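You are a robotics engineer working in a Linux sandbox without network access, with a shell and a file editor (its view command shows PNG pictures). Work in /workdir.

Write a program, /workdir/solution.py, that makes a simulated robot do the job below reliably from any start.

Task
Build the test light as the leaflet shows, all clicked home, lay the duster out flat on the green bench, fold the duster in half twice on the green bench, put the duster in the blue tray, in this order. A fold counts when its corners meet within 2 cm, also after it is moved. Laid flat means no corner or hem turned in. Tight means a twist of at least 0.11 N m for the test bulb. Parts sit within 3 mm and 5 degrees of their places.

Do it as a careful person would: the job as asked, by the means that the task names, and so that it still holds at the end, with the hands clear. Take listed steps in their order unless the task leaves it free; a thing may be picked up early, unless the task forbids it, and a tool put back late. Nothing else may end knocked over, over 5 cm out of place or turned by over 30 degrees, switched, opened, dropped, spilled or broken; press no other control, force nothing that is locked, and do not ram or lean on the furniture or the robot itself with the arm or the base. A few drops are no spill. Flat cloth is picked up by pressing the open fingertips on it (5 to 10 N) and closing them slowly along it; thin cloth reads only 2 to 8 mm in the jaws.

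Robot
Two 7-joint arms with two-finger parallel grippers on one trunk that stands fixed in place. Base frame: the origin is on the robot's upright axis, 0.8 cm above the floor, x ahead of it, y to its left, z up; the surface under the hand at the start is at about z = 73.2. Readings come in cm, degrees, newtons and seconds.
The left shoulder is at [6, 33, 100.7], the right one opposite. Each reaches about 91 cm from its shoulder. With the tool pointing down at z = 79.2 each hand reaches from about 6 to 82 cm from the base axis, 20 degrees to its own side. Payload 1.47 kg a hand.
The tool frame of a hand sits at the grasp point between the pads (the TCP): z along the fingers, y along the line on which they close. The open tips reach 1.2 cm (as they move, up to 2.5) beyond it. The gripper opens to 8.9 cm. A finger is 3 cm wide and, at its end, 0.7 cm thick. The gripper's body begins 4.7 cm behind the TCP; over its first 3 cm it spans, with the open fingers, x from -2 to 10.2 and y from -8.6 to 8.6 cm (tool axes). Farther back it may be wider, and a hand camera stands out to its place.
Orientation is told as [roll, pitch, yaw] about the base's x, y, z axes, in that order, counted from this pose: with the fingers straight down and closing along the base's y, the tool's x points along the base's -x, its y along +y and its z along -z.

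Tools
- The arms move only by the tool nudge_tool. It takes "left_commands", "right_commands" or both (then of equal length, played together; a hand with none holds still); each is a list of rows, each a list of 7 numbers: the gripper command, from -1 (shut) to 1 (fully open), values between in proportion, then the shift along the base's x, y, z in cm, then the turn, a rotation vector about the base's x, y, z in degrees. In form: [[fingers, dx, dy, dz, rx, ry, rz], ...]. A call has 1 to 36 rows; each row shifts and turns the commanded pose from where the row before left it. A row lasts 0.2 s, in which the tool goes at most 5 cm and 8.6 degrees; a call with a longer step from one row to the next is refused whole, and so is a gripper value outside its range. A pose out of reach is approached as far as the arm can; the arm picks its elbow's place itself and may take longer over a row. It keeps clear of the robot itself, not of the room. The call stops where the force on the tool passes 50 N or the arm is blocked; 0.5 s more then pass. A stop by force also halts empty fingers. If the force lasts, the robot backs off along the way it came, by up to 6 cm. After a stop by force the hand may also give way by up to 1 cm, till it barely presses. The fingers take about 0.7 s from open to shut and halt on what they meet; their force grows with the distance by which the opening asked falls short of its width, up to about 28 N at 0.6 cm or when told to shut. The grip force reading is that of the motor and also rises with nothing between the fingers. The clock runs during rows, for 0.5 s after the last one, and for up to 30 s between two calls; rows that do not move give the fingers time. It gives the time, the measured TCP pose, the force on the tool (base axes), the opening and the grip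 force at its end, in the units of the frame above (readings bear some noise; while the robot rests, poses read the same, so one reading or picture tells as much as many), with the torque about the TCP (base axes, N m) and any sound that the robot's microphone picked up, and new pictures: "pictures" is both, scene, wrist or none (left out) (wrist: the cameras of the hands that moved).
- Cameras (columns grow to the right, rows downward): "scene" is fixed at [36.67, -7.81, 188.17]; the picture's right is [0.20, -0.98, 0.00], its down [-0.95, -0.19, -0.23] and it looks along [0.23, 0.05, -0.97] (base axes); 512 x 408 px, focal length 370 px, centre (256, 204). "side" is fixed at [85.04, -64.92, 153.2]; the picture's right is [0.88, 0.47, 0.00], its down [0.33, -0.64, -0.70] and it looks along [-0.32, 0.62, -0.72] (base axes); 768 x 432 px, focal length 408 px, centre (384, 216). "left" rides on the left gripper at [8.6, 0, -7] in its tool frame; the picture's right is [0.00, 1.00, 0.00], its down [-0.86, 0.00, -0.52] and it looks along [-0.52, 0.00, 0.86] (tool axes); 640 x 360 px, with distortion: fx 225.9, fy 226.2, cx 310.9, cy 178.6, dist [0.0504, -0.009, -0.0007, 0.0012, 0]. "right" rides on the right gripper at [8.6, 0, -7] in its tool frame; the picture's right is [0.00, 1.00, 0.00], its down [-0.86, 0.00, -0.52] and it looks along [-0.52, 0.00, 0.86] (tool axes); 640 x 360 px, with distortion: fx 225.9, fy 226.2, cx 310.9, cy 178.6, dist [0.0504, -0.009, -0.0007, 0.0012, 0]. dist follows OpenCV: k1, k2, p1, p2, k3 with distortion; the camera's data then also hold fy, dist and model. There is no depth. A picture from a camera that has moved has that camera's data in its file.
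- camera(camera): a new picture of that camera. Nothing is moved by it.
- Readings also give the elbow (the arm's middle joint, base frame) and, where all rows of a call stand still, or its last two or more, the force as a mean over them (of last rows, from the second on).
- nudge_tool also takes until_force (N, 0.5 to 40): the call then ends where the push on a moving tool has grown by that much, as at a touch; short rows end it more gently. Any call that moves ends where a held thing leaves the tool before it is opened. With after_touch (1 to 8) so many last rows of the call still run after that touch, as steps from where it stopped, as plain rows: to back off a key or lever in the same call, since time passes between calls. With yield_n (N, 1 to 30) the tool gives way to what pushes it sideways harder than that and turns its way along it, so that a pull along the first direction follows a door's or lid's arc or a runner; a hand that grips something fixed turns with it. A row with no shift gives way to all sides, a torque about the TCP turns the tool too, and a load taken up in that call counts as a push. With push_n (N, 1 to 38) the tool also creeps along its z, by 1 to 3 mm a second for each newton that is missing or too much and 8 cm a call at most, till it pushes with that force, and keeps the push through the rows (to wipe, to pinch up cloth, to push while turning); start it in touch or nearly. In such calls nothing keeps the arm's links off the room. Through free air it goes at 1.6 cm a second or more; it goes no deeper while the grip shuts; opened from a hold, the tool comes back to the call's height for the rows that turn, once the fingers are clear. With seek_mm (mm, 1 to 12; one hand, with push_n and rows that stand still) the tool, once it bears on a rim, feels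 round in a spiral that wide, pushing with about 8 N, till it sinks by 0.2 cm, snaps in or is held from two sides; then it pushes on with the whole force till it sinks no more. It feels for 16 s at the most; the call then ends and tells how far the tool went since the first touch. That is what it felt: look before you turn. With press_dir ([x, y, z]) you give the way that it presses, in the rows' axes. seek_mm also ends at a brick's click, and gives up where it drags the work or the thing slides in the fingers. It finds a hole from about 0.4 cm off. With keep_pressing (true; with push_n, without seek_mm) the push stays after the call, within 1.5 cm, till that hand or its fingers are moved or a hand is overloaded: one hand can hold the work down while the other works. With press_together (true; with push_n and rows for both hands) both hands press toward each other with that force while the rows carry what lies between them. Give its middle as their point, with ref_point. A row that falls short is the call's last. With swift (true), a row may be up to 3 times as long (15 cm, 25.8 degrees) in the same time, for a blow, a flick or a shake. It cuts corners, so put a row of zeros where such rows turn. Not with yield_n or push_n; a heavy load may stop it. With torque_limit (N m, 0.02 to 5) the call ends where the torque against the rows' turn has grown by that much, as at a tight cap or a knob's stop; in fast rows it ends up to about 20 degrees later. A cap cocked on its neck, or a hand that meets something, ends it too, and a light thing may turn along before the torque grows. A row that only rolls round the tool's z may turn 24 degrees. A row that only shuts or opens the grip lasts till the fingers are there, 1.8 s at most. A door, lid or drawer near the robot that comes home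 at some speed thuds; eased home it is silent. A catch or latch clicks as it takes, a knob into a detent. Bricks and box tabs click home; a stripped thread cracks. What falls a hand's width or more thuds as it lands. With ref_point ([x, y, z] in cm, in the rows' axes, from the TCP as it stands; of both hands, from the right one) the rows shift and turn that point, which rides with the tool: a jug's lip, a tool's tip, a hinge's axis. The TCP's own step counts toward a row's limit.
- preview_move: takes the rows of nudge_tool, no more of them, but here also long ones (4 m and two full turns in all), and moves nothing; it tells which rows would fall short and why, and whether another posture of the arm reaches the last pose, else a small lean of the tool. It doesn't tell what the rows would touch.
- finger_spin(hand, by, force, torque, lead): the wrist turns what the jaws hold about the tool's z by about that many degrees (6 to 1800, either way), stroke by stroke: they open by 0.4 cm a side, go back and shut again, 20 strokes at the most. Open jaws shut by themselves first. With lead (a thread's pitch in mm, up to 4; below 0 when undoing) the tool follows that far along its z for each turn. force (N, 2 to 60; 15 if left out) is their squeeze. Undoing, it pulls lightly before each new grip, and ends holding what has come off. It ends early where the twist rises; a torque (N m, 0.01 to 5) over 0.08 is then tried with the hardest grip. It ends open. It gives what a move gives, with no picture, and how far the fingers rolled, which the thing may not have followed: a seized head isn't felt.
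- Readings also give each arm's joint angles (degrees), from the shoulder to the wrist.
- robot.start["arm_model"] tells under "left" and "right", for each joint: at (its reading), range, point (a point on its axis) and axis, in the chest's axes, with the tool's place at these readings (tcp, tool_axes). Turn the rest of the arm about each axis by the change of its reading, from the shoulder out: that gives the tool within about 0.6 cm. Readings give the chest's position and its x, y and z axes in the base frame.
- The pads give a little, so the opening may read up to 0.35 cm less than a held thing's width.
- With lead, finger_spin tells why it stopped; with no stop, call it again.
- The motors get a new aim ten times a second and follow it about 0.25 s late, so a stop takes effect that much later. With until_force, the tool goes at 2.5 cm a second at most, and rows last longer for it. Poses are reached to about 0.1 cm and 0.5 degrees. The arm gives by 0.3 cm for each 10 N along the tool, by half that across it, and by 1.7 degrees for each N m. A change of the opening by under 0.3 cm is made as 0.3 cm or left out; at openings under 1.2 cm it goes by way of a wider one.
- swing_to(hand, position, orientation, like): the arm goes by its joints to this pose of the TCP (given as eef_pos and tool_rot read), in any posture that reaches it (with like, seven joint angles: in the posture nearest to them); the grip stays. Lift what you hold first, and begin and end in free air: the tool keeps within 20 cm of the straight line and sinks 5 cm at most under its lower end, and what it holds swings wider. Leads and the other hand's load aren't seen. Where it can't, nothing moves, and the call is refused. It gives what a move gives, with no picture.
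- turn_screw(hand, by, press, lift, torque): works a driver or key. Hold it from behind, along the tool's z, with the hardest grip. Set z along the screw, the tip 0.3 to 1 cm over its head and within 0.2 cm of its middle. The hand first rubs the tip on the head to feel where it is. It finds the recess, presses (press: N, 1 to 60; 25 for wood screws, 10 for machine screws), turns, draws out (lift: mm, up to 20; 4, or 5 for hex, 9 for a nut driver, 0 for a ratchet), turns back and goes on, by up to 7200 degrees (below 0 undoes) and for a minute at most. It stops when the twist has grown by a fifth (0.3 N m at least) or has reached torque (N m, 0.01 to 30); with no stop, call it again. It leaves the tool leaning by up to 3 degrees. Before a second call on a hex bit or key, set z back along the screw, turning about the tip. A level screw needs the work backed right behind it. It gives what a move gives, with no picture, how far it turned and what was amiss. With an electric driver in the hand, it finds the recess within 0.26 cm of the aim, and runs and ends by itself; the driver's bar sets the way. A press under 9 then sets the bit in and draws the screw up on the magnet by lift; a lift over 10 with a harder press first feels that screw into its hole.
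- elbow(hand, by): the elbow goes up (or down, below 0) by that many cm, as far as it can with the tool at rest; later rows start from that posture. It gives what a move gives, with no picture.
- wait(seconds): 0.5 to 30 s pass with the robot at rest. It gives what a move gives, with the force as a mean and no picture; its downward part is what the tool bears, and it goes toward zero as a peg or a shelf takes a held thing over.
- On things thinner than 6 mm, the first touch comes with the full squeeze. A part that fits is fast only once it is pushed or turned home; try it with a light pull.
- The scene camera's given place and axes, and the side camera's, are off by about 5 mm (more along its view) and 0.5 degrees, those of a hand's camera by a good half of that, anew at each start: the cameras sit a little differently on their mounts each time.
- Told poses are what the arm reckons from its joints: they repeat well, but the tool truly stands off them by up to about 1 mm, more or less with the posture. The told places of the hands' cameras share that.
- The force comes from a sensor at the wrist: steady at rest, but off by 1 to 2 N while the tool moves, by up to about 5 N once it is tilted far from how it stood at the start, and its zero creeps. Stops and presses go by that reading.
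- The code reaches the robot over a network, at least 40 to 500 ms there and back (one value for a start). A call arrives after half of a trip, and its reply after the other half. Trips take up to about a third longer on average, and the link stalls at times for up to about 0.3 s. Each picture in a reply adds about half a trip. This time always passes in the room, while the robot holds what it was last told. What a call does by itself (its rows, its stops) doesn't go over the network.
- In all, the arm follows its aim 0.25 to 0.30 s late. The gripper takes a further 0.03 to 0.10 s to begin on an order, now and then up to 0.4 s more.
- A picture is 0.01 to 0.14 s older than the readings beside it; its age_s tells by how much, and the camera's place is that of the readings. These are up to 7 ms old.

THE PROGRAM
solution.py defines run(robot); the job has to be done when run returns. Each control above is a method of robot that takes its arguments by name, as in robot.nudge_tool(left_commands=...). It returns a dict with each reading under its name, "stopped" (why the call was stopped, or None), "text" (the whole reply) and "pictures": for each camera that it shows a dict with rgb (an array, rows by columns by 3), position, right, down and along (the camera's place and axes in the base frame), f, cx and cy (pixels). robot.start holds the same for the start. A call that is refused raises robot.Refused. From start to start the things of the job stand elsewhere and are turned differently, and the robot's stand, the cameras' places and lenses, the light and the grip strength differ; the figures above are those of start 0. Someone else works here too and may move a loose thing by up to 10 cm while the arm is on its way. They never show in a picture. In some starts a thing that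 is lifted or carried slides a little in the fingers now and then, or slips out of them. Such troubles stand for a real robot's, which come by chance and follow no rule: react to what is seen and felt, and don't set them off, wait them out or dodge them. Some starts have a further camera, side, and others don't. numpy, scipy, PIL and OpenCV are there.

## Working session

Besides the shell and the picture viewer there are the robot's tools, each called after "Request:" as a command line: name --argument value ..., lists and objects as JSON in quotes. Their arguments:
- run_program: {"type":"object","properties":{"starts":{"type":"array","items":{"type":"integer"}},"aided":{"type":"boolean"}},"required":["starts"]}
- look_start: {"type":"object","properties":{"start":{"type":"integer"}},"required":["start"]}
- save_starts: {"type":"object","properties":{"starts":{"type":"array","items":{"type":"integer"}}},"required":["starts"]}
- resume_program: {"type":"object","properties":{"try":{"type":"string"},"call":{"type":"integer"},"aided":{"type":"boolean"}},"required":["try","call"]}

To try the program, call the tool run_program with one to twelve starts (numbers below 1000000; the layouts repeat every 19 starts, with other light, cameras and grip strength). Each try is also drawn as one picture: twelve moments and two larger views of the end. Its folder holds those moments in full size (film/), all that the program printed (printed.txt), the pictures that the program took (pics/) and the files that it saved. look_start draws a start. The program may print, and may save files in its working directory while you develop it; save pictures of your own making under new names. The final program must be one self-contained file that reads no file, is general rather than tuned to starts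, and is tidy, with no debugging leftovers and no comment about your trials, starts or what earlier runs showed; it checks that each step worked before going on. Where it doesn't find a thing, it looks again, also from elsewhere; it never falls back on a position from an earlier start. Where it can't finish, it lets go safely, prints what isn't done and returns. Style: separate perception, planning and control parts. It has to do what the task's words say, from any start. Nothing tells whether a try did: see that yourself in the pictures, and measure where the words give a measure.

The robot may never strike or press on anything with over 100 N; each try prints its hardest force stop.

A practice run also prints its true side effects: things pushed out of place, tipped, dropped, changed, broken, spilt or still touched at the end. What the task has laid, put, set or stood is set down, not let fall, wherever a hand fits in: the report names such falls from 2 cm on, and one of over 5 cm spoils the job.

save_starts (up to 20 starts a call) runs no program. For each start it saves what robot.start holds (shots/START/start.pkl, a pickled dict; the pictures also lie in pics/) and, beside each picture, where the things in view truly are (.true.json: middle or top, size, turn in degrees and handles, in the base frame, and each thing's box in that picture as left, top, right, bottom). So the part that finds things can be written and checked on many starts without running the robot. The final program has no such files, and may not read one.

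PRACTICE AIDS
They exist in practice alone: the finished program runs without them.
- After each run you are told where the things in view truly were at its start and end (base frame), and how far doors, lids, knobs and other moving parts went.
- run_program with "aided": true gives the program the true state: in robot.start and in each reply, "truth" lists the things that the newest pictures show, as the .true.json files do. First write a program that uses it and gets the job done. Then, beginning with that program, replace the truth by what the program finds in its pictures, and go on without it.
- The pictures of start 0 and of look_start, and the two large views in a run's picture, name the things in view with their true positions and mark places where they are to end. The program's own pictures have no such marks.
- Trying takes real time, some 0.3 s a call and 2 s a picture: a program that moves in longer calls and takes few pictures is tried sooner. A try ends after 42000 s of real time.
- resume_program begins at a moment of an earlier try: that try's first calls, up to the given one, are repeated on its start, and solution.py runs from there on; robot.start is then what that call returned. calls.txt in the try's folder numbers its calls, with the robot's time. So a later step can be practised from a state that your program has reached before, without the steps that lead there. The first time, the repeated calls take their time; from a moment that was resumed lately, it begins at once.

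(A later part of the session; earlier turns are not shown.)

```bash
cd /workdir && cat src/45_space.py && cat build.sh && cat f1.sh
```

```text
class Space:
    """The obstacles on the bench and the wall beside it, and ways for a hand among them."""

    def __init__(self, points, wall):
        self.points, self.wall, self.straight_wrist_cost = points.astype(np.float32), wall, 0
        self.tree = cKDTree(points)

    def clearance(self, poses, opening, load=None):
        """Distance of the gripper and its load (points in the tool frame) from the obstacles, up to 3 cm."""
        boxes = gripper_boxes(opening).astype(np.float32)
        middles, halves = boxes.mean(1)[:, None], np.diff(boxes, axis=1) / 2
        bulk = np.concatenate([box(*corners) * [1, side, 1] for corners in boxes[2:] for side in (1, -1)])
        gaps = []
        for pose in poses:
            outline = apply(pose, bulk)
            gap = min(3.0, 3 * outline[:, 2].min(), self.wall - 1 - outline[:, 1].max())
            local = (self.points - pose[:3, 3].astype(np.float32)) @ pose[:3, :3].astype(np.float32)
            local[:, 1] = np.abs(local[:, 1])
            local = local[(local[:, 2] < 5.5) & (local[:, 1] < 11.5) & (np.abs(local[:, 0] - 3) < 12)]
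            beyond = np.abs(local - middles) - halves
            gap = (length(np.maximum(beyond, 0)) + np.minimum(beyond.max(-1), 0)).min(initial=gap)
            if load is not None:
                carried = apply(pose, load)
                gap = min(gap, carried[:, 2].min(), self.tree.query(carried, distance_upper_bound=3)[0].min())
            gaps.append(gap)
        return np.array(gaps)

    def elbow_room(self, hand, joints):
        """How far the arm's middle joints keep from the wall."""
        return self.wall - apply(inverse(hand.frame), hand.arm.chain(joints)[1][:, 2:6])[..., 1].max(1)

    def strain(self, hand, poses):
        """A cost for holding each pose: it grows near the arm's limits and its setbacks, and is infinite beyond them.

        To get through a straight wrist, an arm throws its elbow out to the side that the fingers point away from.
        """
        poses = np.asarray(poses)
        joints, reached = hand.arm.solve(hand.frame @ poses)
        spare = np.minimum(joints - hand.arm.low, hand.arm.high - joints)
        spare[:, 3] = np.minimum(joints[:, 3] - 33, 183 - joints[:, 3])
        room = self.elbow_room(hand, joints)
        cost = np.sum(np.maximum(30 - spare, 0) ** 2, 1) / 300 + 8 * (room < 12.5) * (13.5 - room)
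        leftward = np.sum(heading(hand.outward(poses[:, :3, 3]) + 90) * poses[:, :2, 2], 1)
        is_wall_in_reach = (leftward < 0.02) & (self.wall - hand.shoulder[1] < 45)
        cost += self.straight_wrist_cost * (joints[:, 5] < 4) * np.where(is_wall_in_reach, 8, 1)
        grief = sum(np.exp(-length(poses[:, :3, 3] - setback[:3, 3]) ** 2 / 30 - 4 * np.sum((poses - setback)[:, :3, :3] ** 2, (1, 2)))
                    for setback in hand.setbacks)
        return np.where(reached & (spare[:, 3] > 5) & (room > 11) & (grief < 1.5), cost + 4 * grief, np.inf)

    def cheapest(self, options, costs, opening, margin, roomy, lowest):
        """Index and cost of the cheapest option (a list of poses) that is clear of everything; a narrow gap costs more."""
        choice = None
        for index in np.argsort(costs):
            if costs[index] < lowest:
                gap = self.clearance(options[index], opening).min()
                cost = costs[index] + 3 * max(roomy - gap, 0)
                if gap >= margin and cost < lowest:
                    choice, lowest = index, cost
        return choice, lowest

    def best(self, hand, options, costs, opening, margin, roomy=1.0, lowest=np.inf):
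        """Index and cost of the cheapest option that the hand reaches clear of everything."""
        options, costs = np.asarray(options), np.asarray(costs, float)
        order, choice = np.argsort(costs), None
        for first in range(0, len(order), 40):
            batch = order[first:first + 40]
            batch = batch[costs[batch] < lowest]
            if not len(batch):
                break
            strains = self.strain(hand, options[batch].reshape(-1, 4, 4)).reshape(len(batch), -1).max(1)
            index, lowest = self.cheapest(options[batch], costs[batch] + strains, opening, margin, roomy, lowest)
            choice = choice if index is None else batch[index]
        return choice, lowest

    def passable(self, hand, postures, opening, margin, load=None):
        """Whether the hand keeps clear of the obstacles, and the elbow of the wall, in all the postures."""
        if postures is None:
            return False
        room, poses = self.elbow_room(hand, postures), inverse(hand.frame) @ hand.arm.chain(postures)[0]
        return room.min() > min(12, room[0] - 0.3) and self.clearance(poses, opening, load).min() >= margin

    def ways_up(self, hand, pose, joints, opening, load):
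        """Poses in free air that the hand gets to from `pose` in a straight line, each with its usual posture."""
        margin = min(1.0, self.clearance([pose], opening, load)[0] - 0.25)
        inward, ways = at_height(-heading(hand.outward(pose[:3, 3])), 0), []
        slants = [0 * inward, 0.3 * inward, -0.3 * inward, (0, -0.4, 0), 0.8 * inward]
        for rise in [0] + [level - pose[2, 3] for level in (9, 12, 15, 19, 23, 28) if level > pose[2, 3] + 1]:
            tops = np.array([shifted(pose, rise * (UP + slant)) for slant in slants])
            for top in tops[self.clearance(tops, opening, load) > 2]:
                postures = hand.arm.follow(joints, hand.frame @ np.array(hand.way(pose, top, 1.5)) if rise else ())
                if self.passable(hand, postures, opening, margin, load):
                    ways.append((top, postures[-1]))
                    break
        return ways

    def can_swing(self, hand, start, end, load):
        """Whether the way by the joints is clear between two stops, each a pose with its posture."""
        count = int(np.abs(start[1] - end[1]).max() / 7 + length((start[0] - end[0])[:3, 3]) / 3) + 2
        return self.passable(hand, np.linspace(start[1], end[1], count), hand.opening, 2, load)

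    def detours(self, hand, goal):
        """Stops in the free air nearer to the shoulder, halfway round to the goal."""
        outwards = np.array([hand.outward(pose[:3, 3]) for pose in (hand.aim, goal)])
        roll = wrap([azimuth_and_lean(pose)[0] for pose in (hand.aim, goal)] - outwards).mean()
        poses = np.array([pose_of(at_height(hand.shoulder[:2] + heading(outward) * reach, 22), attitude(outward + roll))
                          for reach in (48, 40) for outward in (outwards.mean(), *outwards)])
        return [(pose, posture) for pose, posture, reached in zip(poses, *hand.arm.solve(hand.frame @ poses)) if reached]

    def route(self, hand, goal, opening, load, direct):
        """The stops of the lowest clear way to the goal: straight up to the first, swings to the others, and down."""
        usual, final = hand.arm.solve(hand.frame @ np.array([hand.aim, goal]))[0]
        ups = (self.ways_up(hand, hand.aim, hand.read("joint angles"), hand.opening, load)
               or self.ways_up(hand, hand.aim, usual, hand.opening, load))
        downs = self.ways_up(hand, goal, final, opening, load)
        for stops in sorted(itertools.product(ups, downs), key=lambda stops: sum(pose[2, 3] for pose, _ in stops)):
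            if direct and self.can_swing(hand, *stops, load):
                return stops
        for detour in self.detours(hand, goal):
            up, down = (next((end for end in ends if self.can_swing(hand, end, detour, load)), None) for ends in (ups, downs))
            if up and down:
                return up, detour, down
        raise NoWay("there is no clear way for the hand")

    def parking(self, hand):
        """A pose in which the hand is out of the other one's way."""
        poses = np.array([pose_of(at_height(hand.shoulder[:2] + heading(angle) * reach, 25), attitude(angle))
                          for angle in range(-45, 46, 5) for reach in (38, 45)])
        costs = np.abs(poses[:, 1, 3] - (50 if hand.side == "left" else -42)) / 5 + np.maximum(poses[:, 0, 3] + 12, 0) / 8
        choice, _ = self.best(hand, poses[:, None], costs, FULL_OPENING, 2.5)
        if choice is None:
            raise Mishap("there is no room to park the hand")
        return poses[choice]

    def hides(self, eyes, target):
        """Whether an obstacle stands between each eye and the target."""
        lines = target + unit(eyes - target)[:, None] * np.arange(1.5, 14, 0.5)[:, None]
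        return self.tree.query(lines, distance_upper_bound=1)[0].min(1) < 0.9

    def viewpoint(self, hand, points, distance, direction=UP, roll=None):
        """A tool pose from which the camera sees the points, from about that distance and direction."""
        target = np.mean(points, 0)
        outward, camera = hand.outward(target), hand.camera_model()
        unhidden = cv2.erode(camera.unhidden, np.ones((15, 15), np.uint8))
        sights = unit([(x, y, 1) for x in (0, -0.4, 0.4) for y in (-0.2, -0.42, 0.03)]) @ hand.mount[:3, :3].T
        present = wrap(azimuth_and_lean(hand.aim)[0] - outward)
        poses, costs = [], []
        for azimuth in range(-140, 141, 20):
            side, away = heading(outward + azimuth), heading(outward)
            turning = abs(azimuth - present) / 150 if roll is None else abs(azimuth - roll) / 25
            for lean, sight, far in itertools.product((0 * side, 18 * side, 35 * side, -15 * side, 20 * away, 38 * away),
                                                      sights, (1, 1.25)):
                rotation = attitude(outward + azimuth, lean)
                ray = rotation @ sight
                poses.append(pose_of(target - ray * distance * far - rotation @ hand.mount[:3, 3], rotation))
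                costs.append(turning + length(lean) / 70 + 12 * length(ray + unit(direction)) ** 2 + 5 * (far - 1)
                             + abs(sight[1]))
        poses, costs = np.array(poses), np.array(costs)
        seen = camera.sample(unhidden, (np.asarray(points) - poses[:, None, :3, 3]) @ poses[:, :3, :3]).mean(1)
        costs += 3 * self.hides((poses @ hand.mount)[:, :3, 3], target) + 40 * (1 - seen)
        costs[poses[:, 2, 3] < 6] = np.inf
        choice, _ = self.best(hand, poses[:, None], costs, FULL_OPENING, 1.5)
        if choice is None:
            raise Mishap("the hand's camera can't be brought there")
        return poses[choice]


#!/bin/bash
cd /workdir
if [ $# -eq 0 ]; then cat src/*.py > solution.py; else cat src/*.py dev/hooks.py "$@" > solution.py; fi
cat src/*.py dev/hooks.py > dev/lib.py
python -m py_compile solution.py
./build.sh; (python dev/fold1.py 0 1 2 3 4 5 6 7 8 > /tmp/a.txt & python dev/fold1.py 9 10 11 12 13 14 15 16 17 18 > /tmp/b.txt; wait); cat /tmp/a.txt /tmp/b.txt
```

```bash
cd /workdir && cat src/80_duster.py && cat src/90_run.py && cat src/60_hand.py
```

```text
class Folder:
    """Lays the duster out flat, folds it twice and puts it in the tray. It looks at the duster before each step."""

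    TUGS = np.array([(1, 1), (-1, -1), (1, -1), (-1, 1)])

    def __init__(self, cell):
        self.cell, self.scene, self.hand, self.planner = cell, cell.scene, cell.use(cell.left), None
        self.folds, self.tugs, self.misses, self.is_hem_bent = [], 0, 0, False
        self.survey()
        self.place = self.last_seen = np.array([self.scene.low[0] + 21, (self.scene.tray[1, 3] - 1) / 2])

    def survey(self):
        """Looks over the bench between the board and the wall."""
        views, wall = [], self.scene.high[1]
        for x, y in ((0, 8), (14, 27), (-10, 30), (-3, wall - 15), (8, wall - 20), (-12, wall - 20)):
            try:
                views.append(self.cell.look(self.hand, slab(24, 24, 0, 1) + (x, y, 0), 34))
                if len(views) > 3:
                    return self.scene.update_duster_side(views)
            except Mishap as mishap:
                print(f"Looking for the tray: {mishap}.")
        raise Failure("the blue tray is nowhere to be seen")

    def find_tray(self):
        """Looks for the tray where it was, and else all over."""
        try:
            self.scene.update_tray([self.cell.look(self.hand, apply(self.scene.tray, TRAY * 1.15), 32)])
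        except Mishap:
            self.survey()

    def finish(self):
        for _ in self.cell.rounds(45):
            try:
                duster, self.planner = self.look(), FoldPlanner(self.scene, self.cell.hands)
                while self.folds and not is_folded(duster, self.folds):
                    self.folds.pop()
                if not self.folds and not is_flat(duster, allowance=self.tugs > 11):
                    self.spread(duster)
                elif not self.folds:
                    self.fold_first(duster)
                elif len(self.folds) == 1:
                    self.fold_second(duster)
                else:
                    self.find_tray()
                    if self.is_in_tray(duster.points):
                        return
                    self.stow(duster)
            except Mishap as mishap:
                print(f"The duster: {mishap}; looking again.")
                for hand in self.cell.hands:
                    hand.let_go()
        raise Failure("the duster won't take its shape")

    def is_in_tray(self, places):
        return np.abs(apply(inverse(self.scene.tray), at_height(places, 0))).max() < TRAY_SIDE / 2

    def level(self):
        """The height of the duster's outline."""
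        return 0.15 + 0.2 * len(self.folds) + TRAY_FLOOR * self.is_in_tray(self.last_seen)

    def look(self):
        """The duster's whole outline, from above the place where it should be or else from wherever it is found."""
        hand, side = self.cell.use(self.hand), (34, 30, 19)[len(self.folds)]
        elsewhere = iter([self.place, self.scene.tray[:2, 3], (10, 10), (-10, 10), (15, 40)])
        area, views = slab(side, side, 0, 0) + at_height(self.last_seen, 0), []
        for _ in range(9):
            views.append(self.cell.look(hand, area, 5 + side))
            duster = Outline.find(views, "yellow", self.level(), (self.scene.low[0] - 4, -10), (30, self.scene.high[1]))
            if not duster:
                area = slab(side, side, 0, 0) + at_height(next(elsewhere, self.place), 0)
            elif len(duster.hidden):
                area = at_height(duster.hidden[::8, None] + 2 * self.TUGS, 0).reshape(-1, 3)
            else:
                self.last_seen = duster.middle
                return duster
        raise Failure("the duster is nowhere to be seen")

    def check_unmoved(self, hand, duster):
        hand.rest()
        if not duster.is_seen_in(hand.view(), "yellow"):
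            raise Mishap("it has moved")

    def spread(self, duster):
        """Drags the next corner out; what trails behind it is drawn flat. If that won't do, it is draped in between."""
        space, way = self.scene.space(more=[self.hand.stands]), self.TUGS[self.tugs % 4]
        self.tugs += 1
        if self.tugs > 5 and self.tugs % 5 == 2:
            self.drape(space, duster)
        else:
            goal = np.maximum(self.place + way * (16.5, 13.5), self.scene.low + 1.7)
            self.hand.drag(space, plan_tug(space, self.hand, duster, way, goal), TUG_OPENING)
        self.last_seen = self.place

    def drape(self, space, duster):
        """Slides the bluntest corner out over the bench's front edge, where it falls open, and back."""
        corner = bearing(min(duster.corners().reshape(4, 2) - duster.middle, key=length))
        places = [self.place - (6, 0), (self.scene.low[0] + 5, self.place[1]), self.place]
        self.hand.drag(space, plan_turn(space, self.hand, duster.middle, places, np.copysign(135, corner) - corner), TURN_OPENING)

    def fold_first(self, duster):
        """Both hands drag the flat duster to the front edge and lift it. They swing it along briskly, so that its lower end trails."""
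        near = duster.corners()[0]
        carry = self.planner.first_fold(length(near[0] - near[1]), THIN_OVERHANG + (0, -0.25, 0.25)[self.misses % 3])
        if not carry:
            raise Mishap("the hands can't reach its corners")
        team, self.cell.parked = Team(*self.cell.hands), []
        presses = [scoop.pressing(at_height(near.mean(0), 0), heading(bearing(near[0] - near[1]) - 90)) for scoop in carry.scoops]
        for hand, pose in zip(team.hands, presses):
            hand.travel(self.scene.space(), raised(pose, 4), TUG_OPENING)
        self.check_unmoved(self.hand, duster)
        team.slide([presses, [scoop.pressing(carry.start, BACK) for scoop in carry.scoops]])
        team.move(raised(team.poses, 2.5))
        team.move(carry.taking[0], opening=FULL_OPENING)
        self.take_hem(team, carry)
        team.move(*carry.way[:-3], step=2.5)
        team.move(*carry.way[-3:-1], step=4.99)
        team.move(carry.way[-1], step=1.8)
        offsets = self.find_hem(team, carry, DUSTER_SIDE)
        skew = (offsets[0] - offsets[1]) @ carry.along / DUSTER_SIDE
        self.fold_over(team, carry, [offsets.mean(0) - (0, 0.2) + scoop.aside * skew * carry.along for scoop in carry.scoops])

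    def fold_second(self, duster):
        lengthwise = duster.axes(self.folds[0])[1]
        carry = self.prepare(duster, self.planner.second_fold, self.handiest([lengthwise, -lengthwise]))
        if carry:
            team = self.pick_up(duster, carry)
            offset = self.find_hem(team, carry, DUSTER_SIDE / 2).mean(0)
            self.fold_over(team, carry, [offset + 0.25 * carry.along - (0, np.clip(offset[1] / 2, -0.3, 0.3))])

    def stow(self, duster):
        """Carries the duster by a hem, near the four corners so that they stay together."""
        self.planner, way = FoldPlanner(self.scene, self.cell.hands), self.handiest([duster.axes(fold)[0] for fold in self.folds])
        aside = -STOW_ASIDE * np.sign(sum(self.folds) @ duster.axes(way)[1])
        carry = self.prepare(duster, lambda ends: self.planner.stow(ends, aside), way)
        if carry:
            team = self.pick_up(duster, carry)
            self.last_seen = self.scene.tray[:2, 3]
            team.glide(carry.landing, Scoop.RELEASE, 1.4)

    def handiest(self, ways):
        """The one of the duster's directions that is to point to the back. A hem that was caught badly is turned away."""
        return max(ways, key=lambda way: way[0] - 3 * (self.is_hem_bent and way[0] > 0.8))

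    def prepare(self, duster, plan, way):
        """The planned carry, if a hem juts over the front edge and the way points to the back.

        Else the duster is turned where there is room for that, and slid to the edge.
        """
        angle, ends = -bearing(way), duster.ends(way, FOLDED_LENGTHS[len(self.folds) - 1])
        carry = abs(angle) < 5 and -0.4 < self.planner.edge - ends[0, 0] - THICK_OVERHANG < 0.7 and plan(ends)
        if not carry:
            space, place = self.scene.space(), self.planner.scooping_place(plan, length(ends[1] - ends[0]))
            is_close = abs(angle) < 10 and abs(duster.middle[1] - place[1]) < 4
            places = [place] if is_close else [(place[0] + 4, self.place[1]), place + (3, 0), place]
            self.hand.drag(space, plan_turn(space, self.hand, ends.mean(0), places, angle), TURN_OPENING)
            self.folds = [heading(bearing(fold) + angle) for fold in self.folds]
            self.last_seen, self.is_hem_bent = place, False
        return carry

    def pick_up(self, duster, carry):
        hand = self.cell.use(carry.scoops[0].hand)
        hand.travel(self.scene.space(), carry.taking[0, 0], FULL_OPENING)
        self.check_unmoved(hand, duster)
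        self.take_hem(Team(hand), carry)
        Team(hand).move(*carry.way, step=1.8)
        return Team(hand)

    def take_hem(self, team, carry):
        """Scoops the hem up. A grip that misses a layer or bunches the hem is let go, though less readily each time."""
        team.move(carry.taking[1], step=2)
        team.glide(carry.taking[2:], Scoop.OPENINGS[2:], 0.8)
        thin, thick = np.add(GRIP_READINGS[len(self.folds)], self.misses // 2 * np.array([-0.04, 0.1]))
        if not all(max(thin, 0.1) < hand.opening < thick for hand in team.hands):
            self.misses, self.is_hem_bent = self.misses + 1, True
            team.glide(self.planner.putting_back(carry), Scoop.RELEASE[3:], 1.4)
            raise Mishap("its hem wasn't caught well")
        self.misses, self.is_hem_bent = 0, False
        for hand in team.hands:
            hand.raise_elbow()

    @staticmethod
    def find_hem(team, carry, width):
        """How far the left and the right corner of the hem that is on the bench lie from their planned places."""
        team.hands[0].rest()
        views, offsets = [hand.view() for hand in team.hands], []
        for view, side in zip((views[0], views[-1]), heading(bearing(carry.along) + (90, -90)) * np.sign(carry.along[0])):
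            place = carry.hem + side * width / 2
            outline = Outline.find([view], "yellow", 0.15, place - 14, place + 14)
            corner = outline and outline.corner_near(place, side - carry.along)
            if corner is None:
                raise Mishap("it doesn't lie as it should")
            offsets.append(corner - place)
        return np.array(offsets)

    def fold_over(self, team, carry, offsets):
        self.folds.append(carry.along)
        self.last_seen = carry.hem + carry.along * DUSTER_SIDE / 4
        team.glide(self.planner.landing(carry, offsets), Scoop.RELEASE, 1.4)


def do_job(cell, to_do):
    """Works through the job and strikes each finished step off the list."""
    cell.find_bench()
    builder = Builder(cell)
    for part in KIT:
        builder.fit(part)
        to_do.pop(0)
    builder.check_catches()
    Folder(cell).finish()
    to_do.pop(0)
    builder.check_catches()


def run(robot):
    cell = Workcell(Link(robot))
    to_do = [f"fit the {part.name}" for part in KIT] + ["lay the duster flat, fold it twice and put it in the tray", "check the catches"]
    try:
        do_job(cell, to_do)
    except (Failure, Mishap) as trouble:
        print(f"Stopped because {trouble}. Not done: {'; '.join(to_do)}.")
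    for hand in cell.hands if cell.scene else ():
        try:
            hand.let_go()
            cell.park(hand)
        except Mishap as mishap:
            print(f"The {hand.side} hand isn't parked: {mishap}.")
# ======================================================================================
# Control
# ======================================================================================


class Link:
    """The connection to the robot; it keeps the newest readings and the sounds of catches."""

    def __init__(self, robot):
        self.robot, self.reading, self.sounds = robot, robot.start, []

    def call(self, name, **arguments):
        try:
            reply = getattr(self.robot, name)(**arguments)
        except self.robot.Refused as refusal:
            raise Refusal(f"{name} was refused: {refusal}") from None
        if "left_eef_pos" in reply:
            self.reading = reply
        heard = " ".join(line for line in reply["text"].splitlines() if line.startswith("heard"))
        self.sounds += re.findall("snap|pop", heard.replace("click", "snap"))
        return reply


class Team:
    """One hand, or both in step. Stations and rows are lists with an entry for each hand."""

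    def __init__(self, *hands):
        self.hands, self.link = hands, hands[0].link

    @property
    def poses(self):
        return np.array([hand.pose for hand in self.hands])

    def play(self, rows, push=0, **options):
        """Plays the rows, pressing down with that push, and tells why they were stopped, if they were."""
        if push:
            options.update(push_n=push, press_dir=[0, 0, -1])
        for first in range(0, len(rows), 36):
            commands = {f"{hand.side}_commands": list(own) for hand, own in zip(self.hands, zip(*rows[first:first + 36]))}
            stop = self.link.call("nudge_tool", **commands, **options)["stopped"]
            for hand in self.hands if stop or push else ():
                hand.commanded = None
                if re.search(f"{hand.side} hand.*(blocked|force on the tool passed)", stop or ""):
                    hand.setbacks.append(hand.pose)
            if stop:
                return stop
        return ""

    def leg(self, start, end, step, least=1):
        """The stations on the way from one to the next."""
        count = max(len(hand.way(*ends, step, least)) for hand, *ends in zip(self.hands, start, end))
        return list(zip(*(hand.way(*ends, step, count) for hand, *ends in zip(self.hands, start, end))))

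    def follow(self, path, openings, **options):
        """Plays a row, with its opening, from each station of the path to the next."""
        for hand, end in zip(self.hands, path[-1]):
            hand.commanded = hand.frame @ end
        return self.play([[hand.row(*ends, opening) for hand, *ends in zip(self.hands, start, end)]
                          for start, end, opening in zip(path, path[1:], openings)], **options)

    def move(self, *stations, opening=None, step=4.5, **options):
        """Sets the opening, then moves straight through the stations. An unasked stop is a mishap.

        The move goes on if a held thing seems to be lost, since that is also felt when the fingertips leave a surface.
        """
        for _ in range(4):
            path = [[hand.aim for hand in self.hands]] * (1 + any(opening not in (None, hand.asked) for hand in self.hands))
            for station in stations:
                path += self.leg(path[-1], station, step)
            stop = self.follow(path, [opening] * len(path), **options)
            if "left the tool" not in stop:
                break
            misses = length((path - self.poses)[..., :3, 3]).sum(1)
            stations = path[np.argmin(misses[:-1]) + 1:]
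        if stop and not ("until_force" in options and "asked" in stop):
            raise Mishap(stop)
        return stop

    def glide(self, stations, openings, step):
        """Moves straight through the stations, while the fingers pass smoothly through an opening for each."""
        path, widths = [[hand.aim for hand in self.hands]], [self.hands[0].asked]
        for station, opening in zip(stations, openings):
            leg = self.leg(path[-1], station, step, max(abs(opening - widths[-1]) / 1.3, 1))
            path, widths = path + leg, widths + list(np.linspace(widths[-1], opening, len(leg) + 1)[1:])
        stop = self.follow(path, widths[1:])
        if stop or length((self.poses - path[-1])[:, :3, 3]).max() > 1:
            raise Mishap(stop or "the arm falls short")

    def slide(self, stations):
        """Comes down to the first station, and slides through the others under a light push."""
        self.move(stations[0], step=2.5)
        force_error = np.clip(max(hand.read("wrist_force")[2] for hand in self.hands), 0, 5)
        path = [stations[0]] * 6 + [poses for start, end in zip(stations, stations[1:]) for poses in self.leg(start, end, 2)]
        self.follow(path, [None] * len(path), push=4.5 + force_error)

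    def fingers(self, *openings, **options):
        """Drives the fingers through the openings, a row each."""
        return self.play([[hand.row(np.eye(4), np.eye(4), opening) for hand in self.hands] for opening in openings], **options)


class Hand:
    """Moves one hand and takes pictures with its camera, all in the work frame."""

    def __init__(self, link, side):
        self.link, self.side = link, side
        self.arm = Arm(link.robot.start, side)
        self.frame = np.eye(4)
        self.asked = FULL_OPENING
        self.told_mount = inverse(self.pose) @ View.told_pose(link.robot.start["pictures"][side])
        self.mount = self.told_mount
        self.commanded, self.is_calibrated, self.setbacks = None, False, []
        self.force_zero = self.torque_zero = np.zeros(3)

    def read(self, name):
        return np.array(self.link.reading[f"{self.side}_{name}"])

    @property
    def pose(self):
        rotation = Rotation.from_euler("xyz", self.read("tool_rot"), degrees=True).as_matrix() @ TOOL_DOWN
        return inverse(self.frame) @ pose_of(self.read("eef_pos"), rotation)

    @property
    def aim(self):
        """The pose that the next row starts from."""
        if self.commanded is not None and length(self.commanded[:3, 3] - self.read("eef_pos")) < 0.25:
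            return inverse(self.frame) @ self.commanded
        return self.pose

    @property
    def opening(self):
        return float(self.read("gripper_width"))

    @property
    def shoulder(self):
        return apply(inverse(self.frame), self.arm.shoulder)

    @property
    def stands(self):
        """Points on this arm's foot, and on the other arm's foot and shoulder."""
        return apply(inverse(self.frame), np.concatenate([STAND + self.arm.shoulder, OTHER_ARM + self.arm.shoulder * (1, -1, 1)]))

    def outward(self, point):
        return bearing(np.asarray(point)[..., :2] - self.shoulder[:2])

    def way(self, start, end, step, least=1):
        """Poses from start to end, turning the wrist the way round that keeps it off its stops."""
        ends = []
        for pose in (start, end):
            (azimuth, lean), middle = azimuth_and_lean(pose), self.outward(pose[:3, 3])
            ends.append(np.r_[pose[:3, 3], middle + wrap(azimuth - middle), lean])
        change = ends[1] - ends[0]
        count = int(np.ceil(max(least, length(change[:3]) / step, (abs(change[3]) + length(change[4:])) / 8.4)))
        return [pose_of(s[:3], attitude(s[3], s[4:])) for s in np.linspace(*ends, count + 1)[1:]]

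    def row(self, start, end, opening=None):
        """One row of a move, in the robot's axes."""
        if opening is not None:
            self.asked = opening
        shift = self.frame[:3, :3] @ (end[:3, 3] - start[:3, 3])
        twist = self.frame[:3, :3] @ turn_vector(end[:3, :3] @ start[:3, :3].T)
        return [float(v) for v in (np.clip(2 * self.asked / FULL_OPENING - 1, -1, 1), *shift, *twist)]

    def move(self, *stations, **options):
        return Team(self).move(*([station] for station in stations), **options)

    def fingers(self, *openings, **options):
        return Team(self).fingers(*openings, **options)

    def nudge(self, shift=(0, 0, 0), twist=(0, 0, 0), count=1, **options):
        """Shifts and turns the commanded pose by so much in all, in `count` rows."""
        step = pose_of(np.divide(shift, count), turn(np.divide(twist, count)))
        if self.commanded is not None:
            before = inverse(self.frame) @ self.commanded
            self.commanded = self.frame @ pose_of(before[:3, 3] + shift, turn(twist) @ before[:3, :3])
        return Team(self).play([[self.row(np.eye(4), step)]] * count, **options)

    def swing(self, pose, posture):
        """Goes to the pose by the joints."""
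        target, self.commanded = self.frame @ pose, None
        angles = Rotation.from_matrix(target[:3, :3] @ TOOL_DOWN).as_euler("xyz", degrees=True)
        reply = self.link.call("swing_to", hand=self.side, position=target[:3, 3].tolist(),
                               orientation=angles.tolist(), like=posture.tolist())
        if reply["stopped"]:
            raise Mishap(reply["stopped"])
        self.commanded = target

    @contextmanager
    def venturing(self, pose, mishaps=Mishap):
        """Notes the pose as a setback if it ends in such a mishap, so that later plans try something else."""
        try:
            yield
        except mishaps:
            self.setbacks.append(pose)
            raise

    def travel(self, space, goal, opening=None, load=None):
        """Goes to the goal by a way that is clear of the obstacles, and arrives with that opening."""
        with self.venturing(goal, (NoWay, Refusal)):
            try:
                self.follow(space, space.route(self, goal, opening or self.opening, load, direct=True), load)
            except (NoWay, Refusal):
                self.raise_elbow(drift=45)
                self.follow(space, space.route(self, goal, opening or self.opening, load, direct=False), load)
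        if not np.allclose(self.aim, goal) or opening not in (None, self.asked):
            self.move(goal, opening=opening, step=2.5)

    def follow(self, space, stops, load):
        """Goes up to the first stop and swings on to the others, or goes there straight if the swing is refused."""
        if not np.allclose(stops[0][0], self.aim):
            self.move(stops[0][0], step=3)
        for pose, posture in stops[1:]:
            try:
                self.swing(pose, posture)
            except Refusal:
                straight = self.arm.follow(self.read("joint angles"), self.frame @ np.array(self.way(self.aim, pose, 2)))
                if not space.passable(self, straight, self.opening, 1.2, load):
                    raise
                self.move(pose)
                if length((self.pose - pose)[:3, 3]) > 1:
                    raise

    def drag(self, space, poses, opening):
        """Comes down on cloth from the first pose, slides it through the next ones under a light push, and goes up to the last."""
        self.travel(space, poses[0], opening)
        Team(self).slide(poses[1:-1, None])
        self.move(raised(self.pose, 2), poses[-1], step=3)

    def raise_elbow(self, drift=15):
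        """Brings the arm back to its usual posture if it has drifted from it by that angle."""
        if abs(self.read("joint angles")[2]) > drift:
            self.link.call("elbow", hand=self.side, by=20)

    def rest(self):
        """Lets the arm settle in free air, and takes the force felt there as zero."""
        self.link.call("wait", seconds=0.5)
        self.force_zero, self.torque_zero = self.read("wrist_force"), self.read("ft_torque")

    @property
    def force(self):
        return (self.read("wrist_force") - self.force_zero) @ self.frame[:3, :3]

    @property
    def twist(self):
        """The torque that resists a clockwise turn."""
        return (self.read("ft_torque") - self.torque_zero)[2]

    def touch(self, pose, beyond, doubt=np.inf, force=3.0, step=0.2):
        """Goes down slowly to the pose and a little beyond, and tells how far above the pose something was touched.

        The force reading wavers in motion, so a touch more than `doubt` above the pose counts only if it repeats.
        """
        before = np.inf
        while True:
            self.move(raised(pose, -beyond), step=step, until_force=force)
            height = self.pose[2, 3] - pose[2, 3]
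            if height < doubt or height > before - 0.1:
                return height
            before = height

    def bear(self, force, until=lambda: False):
        """Pushes straight down with that force, in steps that allow for the arm's give."""
        for _ in range(12):
            felt = self.force
            if until() or abs(force - felt[2]) < 2 and length(felt[:2]) < 2.5:
                return
            arm = self.pose[:3, 3] - self.shoulder
            give = (length(arm[:2]) * UP - arm[2] * unit(arm * [1, 1, 0])) * length(arm[:2]) / ARM_STIFFNESS
            change = np.clip(force - felt[2], -18, 9 if felt[2] < 16 else 4)
            self.nudge(at_height(felt / 30, 0) - give * change, count=3)

    def let_go(self):
        """Sets down whatever the hand may hold, opens it a little and lifts it clear."""
        if self.asked == 0 and self.opening > 0.12:
            with suppress(Mishap):
                self.rest()
                self.touch(raised(self.pose, -self.pose[2, 3]), 0, doubt=0, step=0.5)
            self.fingers(*[self.opening + 1.3] * 2)
        if self.pose[2, 3] < 13:
            with suppress(Mishap):
                self.move(raised(self.pose, 3), step=1)

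    def camera_model(self):
        """The hand's camera in the tool frame, with the fingers open."""
        return View(self.link.robot.start["pictures"][self.side], self.mount, np.eye(4), FULL_OPENING)

    def view(self):
        picture = self.link.call("camera", camera=self.side)["pictures"][self.side]
        tool = inverse(self.frame) @ View.told_pose(picture) @ inverse(self.told_mount)
        return View(picture, tool @ self.mount, tool, self.opening)
```

```bash
cd /workdir && cat /tmp/d6.py; cat dev/fold1.py; grep -n "def gripper_boxes" -A22 src/10_models.py
```

```text
import sys; sys.path.insert(0,'dev')
from st import *
for st,y in (('168_start126/c607',23.5),('168_start111/c795',30)):
  c,S=state(st); P=FoldPlanner(S,c.hands); hem=at_height(np.array((P.edge-1.45,y)),0)
  for h,aside in zip(c.hands,(12,-12)):
    sp=P.spaces[h]; print(st,h.side,'base x of hem',apply(h.frame,hem+(0,aside,0))[0].round(1))
    for facing,roll in itertools.product((1,-1),(-17,-10,0,10,17,24)):
        out=[]
        for lean in (17.5,20,22.5,25):
            s=Scoop(h,1.45,aside,facing,roll,0,lean,-12 if h is c.left else 10); T=s.taking(hem,BACK)
            out.append('%4.0f/%4.1f'%(sp.strain(h,T).max(),sp.clearance(T,FULL_OPENING).min()))
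        if not all('inf' in o for o in out) and (h is c.left or facing<0 and y<25): print('  ',facing,'%3d'%roll,*out)
import os; import sys; sys.path.insert(0,'dev'); from fold0 import *
def ds(c): return '---' if not c else ' '.join('%s%s%d,%d/%d,%d>%d%s'%(s.hand.side[0],'+-'[s.facing<0],s.roll,s.last_roll,s.lean,s.last_lean,round(np.degrees(np.arctan2(p[:2,2]@c.along,-p[2,2]))),'r'*int(abs(abs(np.degrees(np.arcsin(p[:2,2]@heading(bearing(c.along)+90))))-abs(s.last_roll))>5)) for s,p in zip(c.scoops,c.landing[-2]))+' %.0f,%.0f w%.0f c%.0f'%(*c.hem,bearing(c.along),c.cost)
def real(k):
    C,S=setup(k%19); F=sorted(glob.glob('runs/12[03]_start%d/c*.state'%k)+glob.glob('runs/135_start%d/c*.state'%(k+38))) if k<19 else sorted(glob.glob('runs/*_start%d/c[0-9][0-9][0-9].state'%k))[:1]
    if F:
        d=pickle.load(open(F[-1],'rb')); S.low,S.high,S.clutter,S.tray=d['low'],d['high'],d['clutter'],d['tray']; S.high[1]=68
        for h,x in zip(C.hands,d['hands']): h.frame=x[0]
    S.high[1]=68; return C,S
if __name__=='__main__':
  for k in map(int,sys.argv[1:]):
    C,S=real(k); t=time.time(); P=FoldPlanner(S,C.hands); o=[ds(P.first_fold(27.4,1.45))+' %.0fs'%(time.time()-t)]
    for plan,size in ((P.second_fold,27.2),(lambda e:P.stow(e,3.5),13.6),(lambda e:P.stow(e,-3.5),13.6))[:int(os.environ.get("N",3))]:
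        t=time.time(); p=P.scooping_place(plan,size); o.append('y%.0f %s %.0fs'%(p[1],ds(plan(p+np.outer((-size/2,size/2),BACK))),time.time()-t))
    print('%2d'%k,' | '.join(o),flush=True)
40:def gripper_boxes(opening):
41-    """Low and high corners of boxes round one half of the gripper; the other half is mirrored in y."""
42-    tip, pad = tip_reach(opening), opening / 2
43-    return np.array([[(-PAD_HALF_WIDTH, pad, tip - 4), (PAD_HALF_WIDTH, pad + 0.68, tip)],
44-                     [(-0.9, pad, tip - 4), (0.9, pad + 1.25, tip - 0.85)],
45-                     [(-1.4, pad, tip - 5.2), (1.4, pad + 2.4, tip - 3.9)],
46-                     [(-1.3, 0.6 * pad, -8.5), (1.3, min(pad + 4.9, 8.6), tip - 5.2)],
47-                     [(-3.4, -1, -26), (3.4, 5.1, -4.3)],
48-                     [(-6, -1, -26), (5, 3.5, -7.4)],
49-                     [(5, -1, -12), (11.8, 1.9, -6)]])
50-
51-
52-def box(low, high):
53-    return np.array(list(itertools.product(*zip(low, high))), float)
54-
55-
56-def slab(size_x, size_y, bottom, top):
57-    return box((-size_x / 2, -size_y / 2, bottom), (size_x / 2, size_y / 2, top))
58-
59-
60-def lathe(*profile, angles=range(0, 360, 15)):
61-    """Corners of a body turned about z from (height, radius) pairs."""
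62-    return np.concatenate([at_height(heading(np.array(angles)) * radius, z) for z, radius in profile])
```

```bash
cd /workdir && N=0 ./f1.sh > /tmp/before.txt; python - <<'E'
import sys; sys.path.insert(0,'dev')
from ed import *
sub('45','''        self.points, self.wall, self.straight_wrist_cost = points.astype(np.float32), wall, 0
''','''        self.points, self.wall, self.floor, self.straight_wrist_cost = points.astype(np.float32), wall, 0, 0
''')
sub('45','3 * outline[:, 2].min(), self.wall','3 * (outline[:, 2].min() - self.floor), self.wall')
sub('55','self.spaces[hand].straight_wrist_cost = 4','self.spaces[hand].floor, self.spaces[hand].straight_wrist_cost = -0.25, 4')
E
N=0 ./f1.sh > /tmp/after.txt; paste /tmp/before.txt /tmp/after.txt | column -t -s$'\t'
```

```text
bash: column: command not found
```

```bash
cd /workdir && paste -d'|' /tmp/before.txt /tmp/after.txt
```

```text
 0 l+-10,0/20,10>24r r+0,0/25,10>30 -12,27 w0 c7 7s| 0 l+-10,0/25,10>24r r+0,0/25,10>30 -12,27 w0 c5 7s
 1 l+0,0/25,10>30 r+17,17/17,10>30 -8,27 w0 c13 8s| 1 l+0,0/25,10>30 r+17,17/17,10>30 -8,27 w0 c13 8s
 2 l+-10,0/20,0>24r r+0,0/25,10>30 -12,27 w0 c10 8s| 2 l+-10,0/25,0>24r r+0,0/25,10>30 -12,27 w0 c8 8s
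 3 l+-10,0/20,10>24 r+0,0/25,10>30 -8,27 w0 c7 9s| 3 l+-10,0/25,10>24 r+0,0/25,10>30 -8,27 w0 c6 9s
 4 l+-10,0/20,10>30 r+0,0/25,10>24 -7,27 w-180 c9 4s| 4 l+-10,0/25,10>30 r+0,0/25,10>24 -7,27 w-180 c7 4s
 5 l+-24,0/17,-12>30 r+0,0/25,10>24 -7,27 w-180 c21 8s| 5 l+-24,0/20,-12>30 r+0,0/25,10>24 -7,27 w-180 c18 5s
 6 l+-17,0/17,10>24r r+0,0/25,10>30 -12,27 w0 c15 11s| 6 l+-17,0/20,10>24r r+0,0/25,10>30 -12,27 w0 c12 11s
 7 l-24,0/17,-12>30 r-17,0/17,10>30 -7,27 w-180 c34 9s| 7 l-24,0/20,-12>30 r-17,0/20,10>30 -7,27 w-180 c28 5s
 8 l+-10,0/20,0>24r r+0,0/25,10>30 -12,27 w0 c11 10s| 8 l+-10,0/25,0>24r r+0,0/25,10>30 -12,27 w0 c10 9s
 9 l+0,0/25,10>24r r+0,0/25,10>30 -12,27 w0 c4 7s| 9 l+-10,0/25,10>24r r+0,0/25,10>30 -12,27 w0 c5 2s
10 l+-10,0/20,10>24r r+0,0/25,10>30 -12,27 w0 c7 7s|10 l+-10,0/25,10>24r r+0,0/25,10>30 -12,27 w0 c5 7s
11 l+-10,0/20,10>30 r+0,0/25,10>24 -7,27 w-180 c6 3s|11 l+-10,0/25,10>30 r+0,0/25,10>24 -7,27 w-180 c5 1s
12 l-24,0/17,-12>30 r-10,0/17,10>30 -7,27 w-180 c31 8s|12 l-24,0/20,-12>30 r-24,0/20,10>30 -7,27 w-180 c23 7s
13 l+-10,0/20,10>24r r+0,0/25,10>30 -12,27 w0 c9 9s|13 l+-10,0/25,10>24r r+0,0/25,10>30 -12,27 w0 c8 9s
14 l+-17,0/17,10>30 r+0,0/25,10>24 -7,27 w-180 c10 6s|14 l+-17,0/20,10>30 r+0,0/25,10>24 -7,27 w-180 c8 6s
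15 l+-10,0/20,10>24r r+0,0/25,10>30 -12,27 w0 c6 7s|15 l+-10,0/25,10>24r r+0,0/25,10>30 -12,27 w0 c5 6s
16 l+-17,0/17,-12>24r r+0,0/20,10>30 -12,27 w0 c19 14s|16 l+-17,0/17,-12>24r r+0,0/20,10>30 -12,27 w0 c19 14s
17 l+-10,0/20,10>24r r+0,0/25,10>30 -12,27 w0 c7 8s|17 l+-10,0/25,10>24r r+0,0/25,10>30 -12,27 w0 c6 7s
18 l+-10,0/20,10>30 r+0,0/25,10>24 -7,27 w-180 c6 4s|18 l+-10,0/25,10>30 r+0,0/25,10>24 -7,27 w-180 c4 1s
```

```bash
cd /workdir && ./build.sh dev/trace.py dev/w1.py dev/w2.py && cp -r src /tmp/src_171 && cat dg.sh
```

```text
#!/bin/bash
# one line per run: cloth digest
for d in /workdir/runs/$1*; do echo -n "$(basename $d | sed 's/.*start//')($(( $(basename $d | sed 's/.*start//') % 19 ))) $(grep -c STATE $d/log.txt)p $(grep STATE $d/log.txt | tail -1 | awk '{print $NF}') $(grep -c ' f0 ' $d/log.txt)f0: "; sed -n '/ folder /,$p' $d/log.txt | grep -E " look .* f[12] | scoop |PRINT|EXC|STOPPED|heard" | awk '{ if ($2=="look") printf "%s=%s%s|", $5,$6,($8=="0"?"!":""); else if ($2=="scoop") printf "[%s%s]|",$5,($6~/^y/?"":" "$6); else { $1=""; printf "{%s}|", substr($0,2,70)} }' | sed 's/PRINT //g; s/The duster: //g; s/; looking again.//g' | tr '|' '\n' | uniq | tr '\n' ' ' | cut -c1-${2:-420}; echo; done
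```

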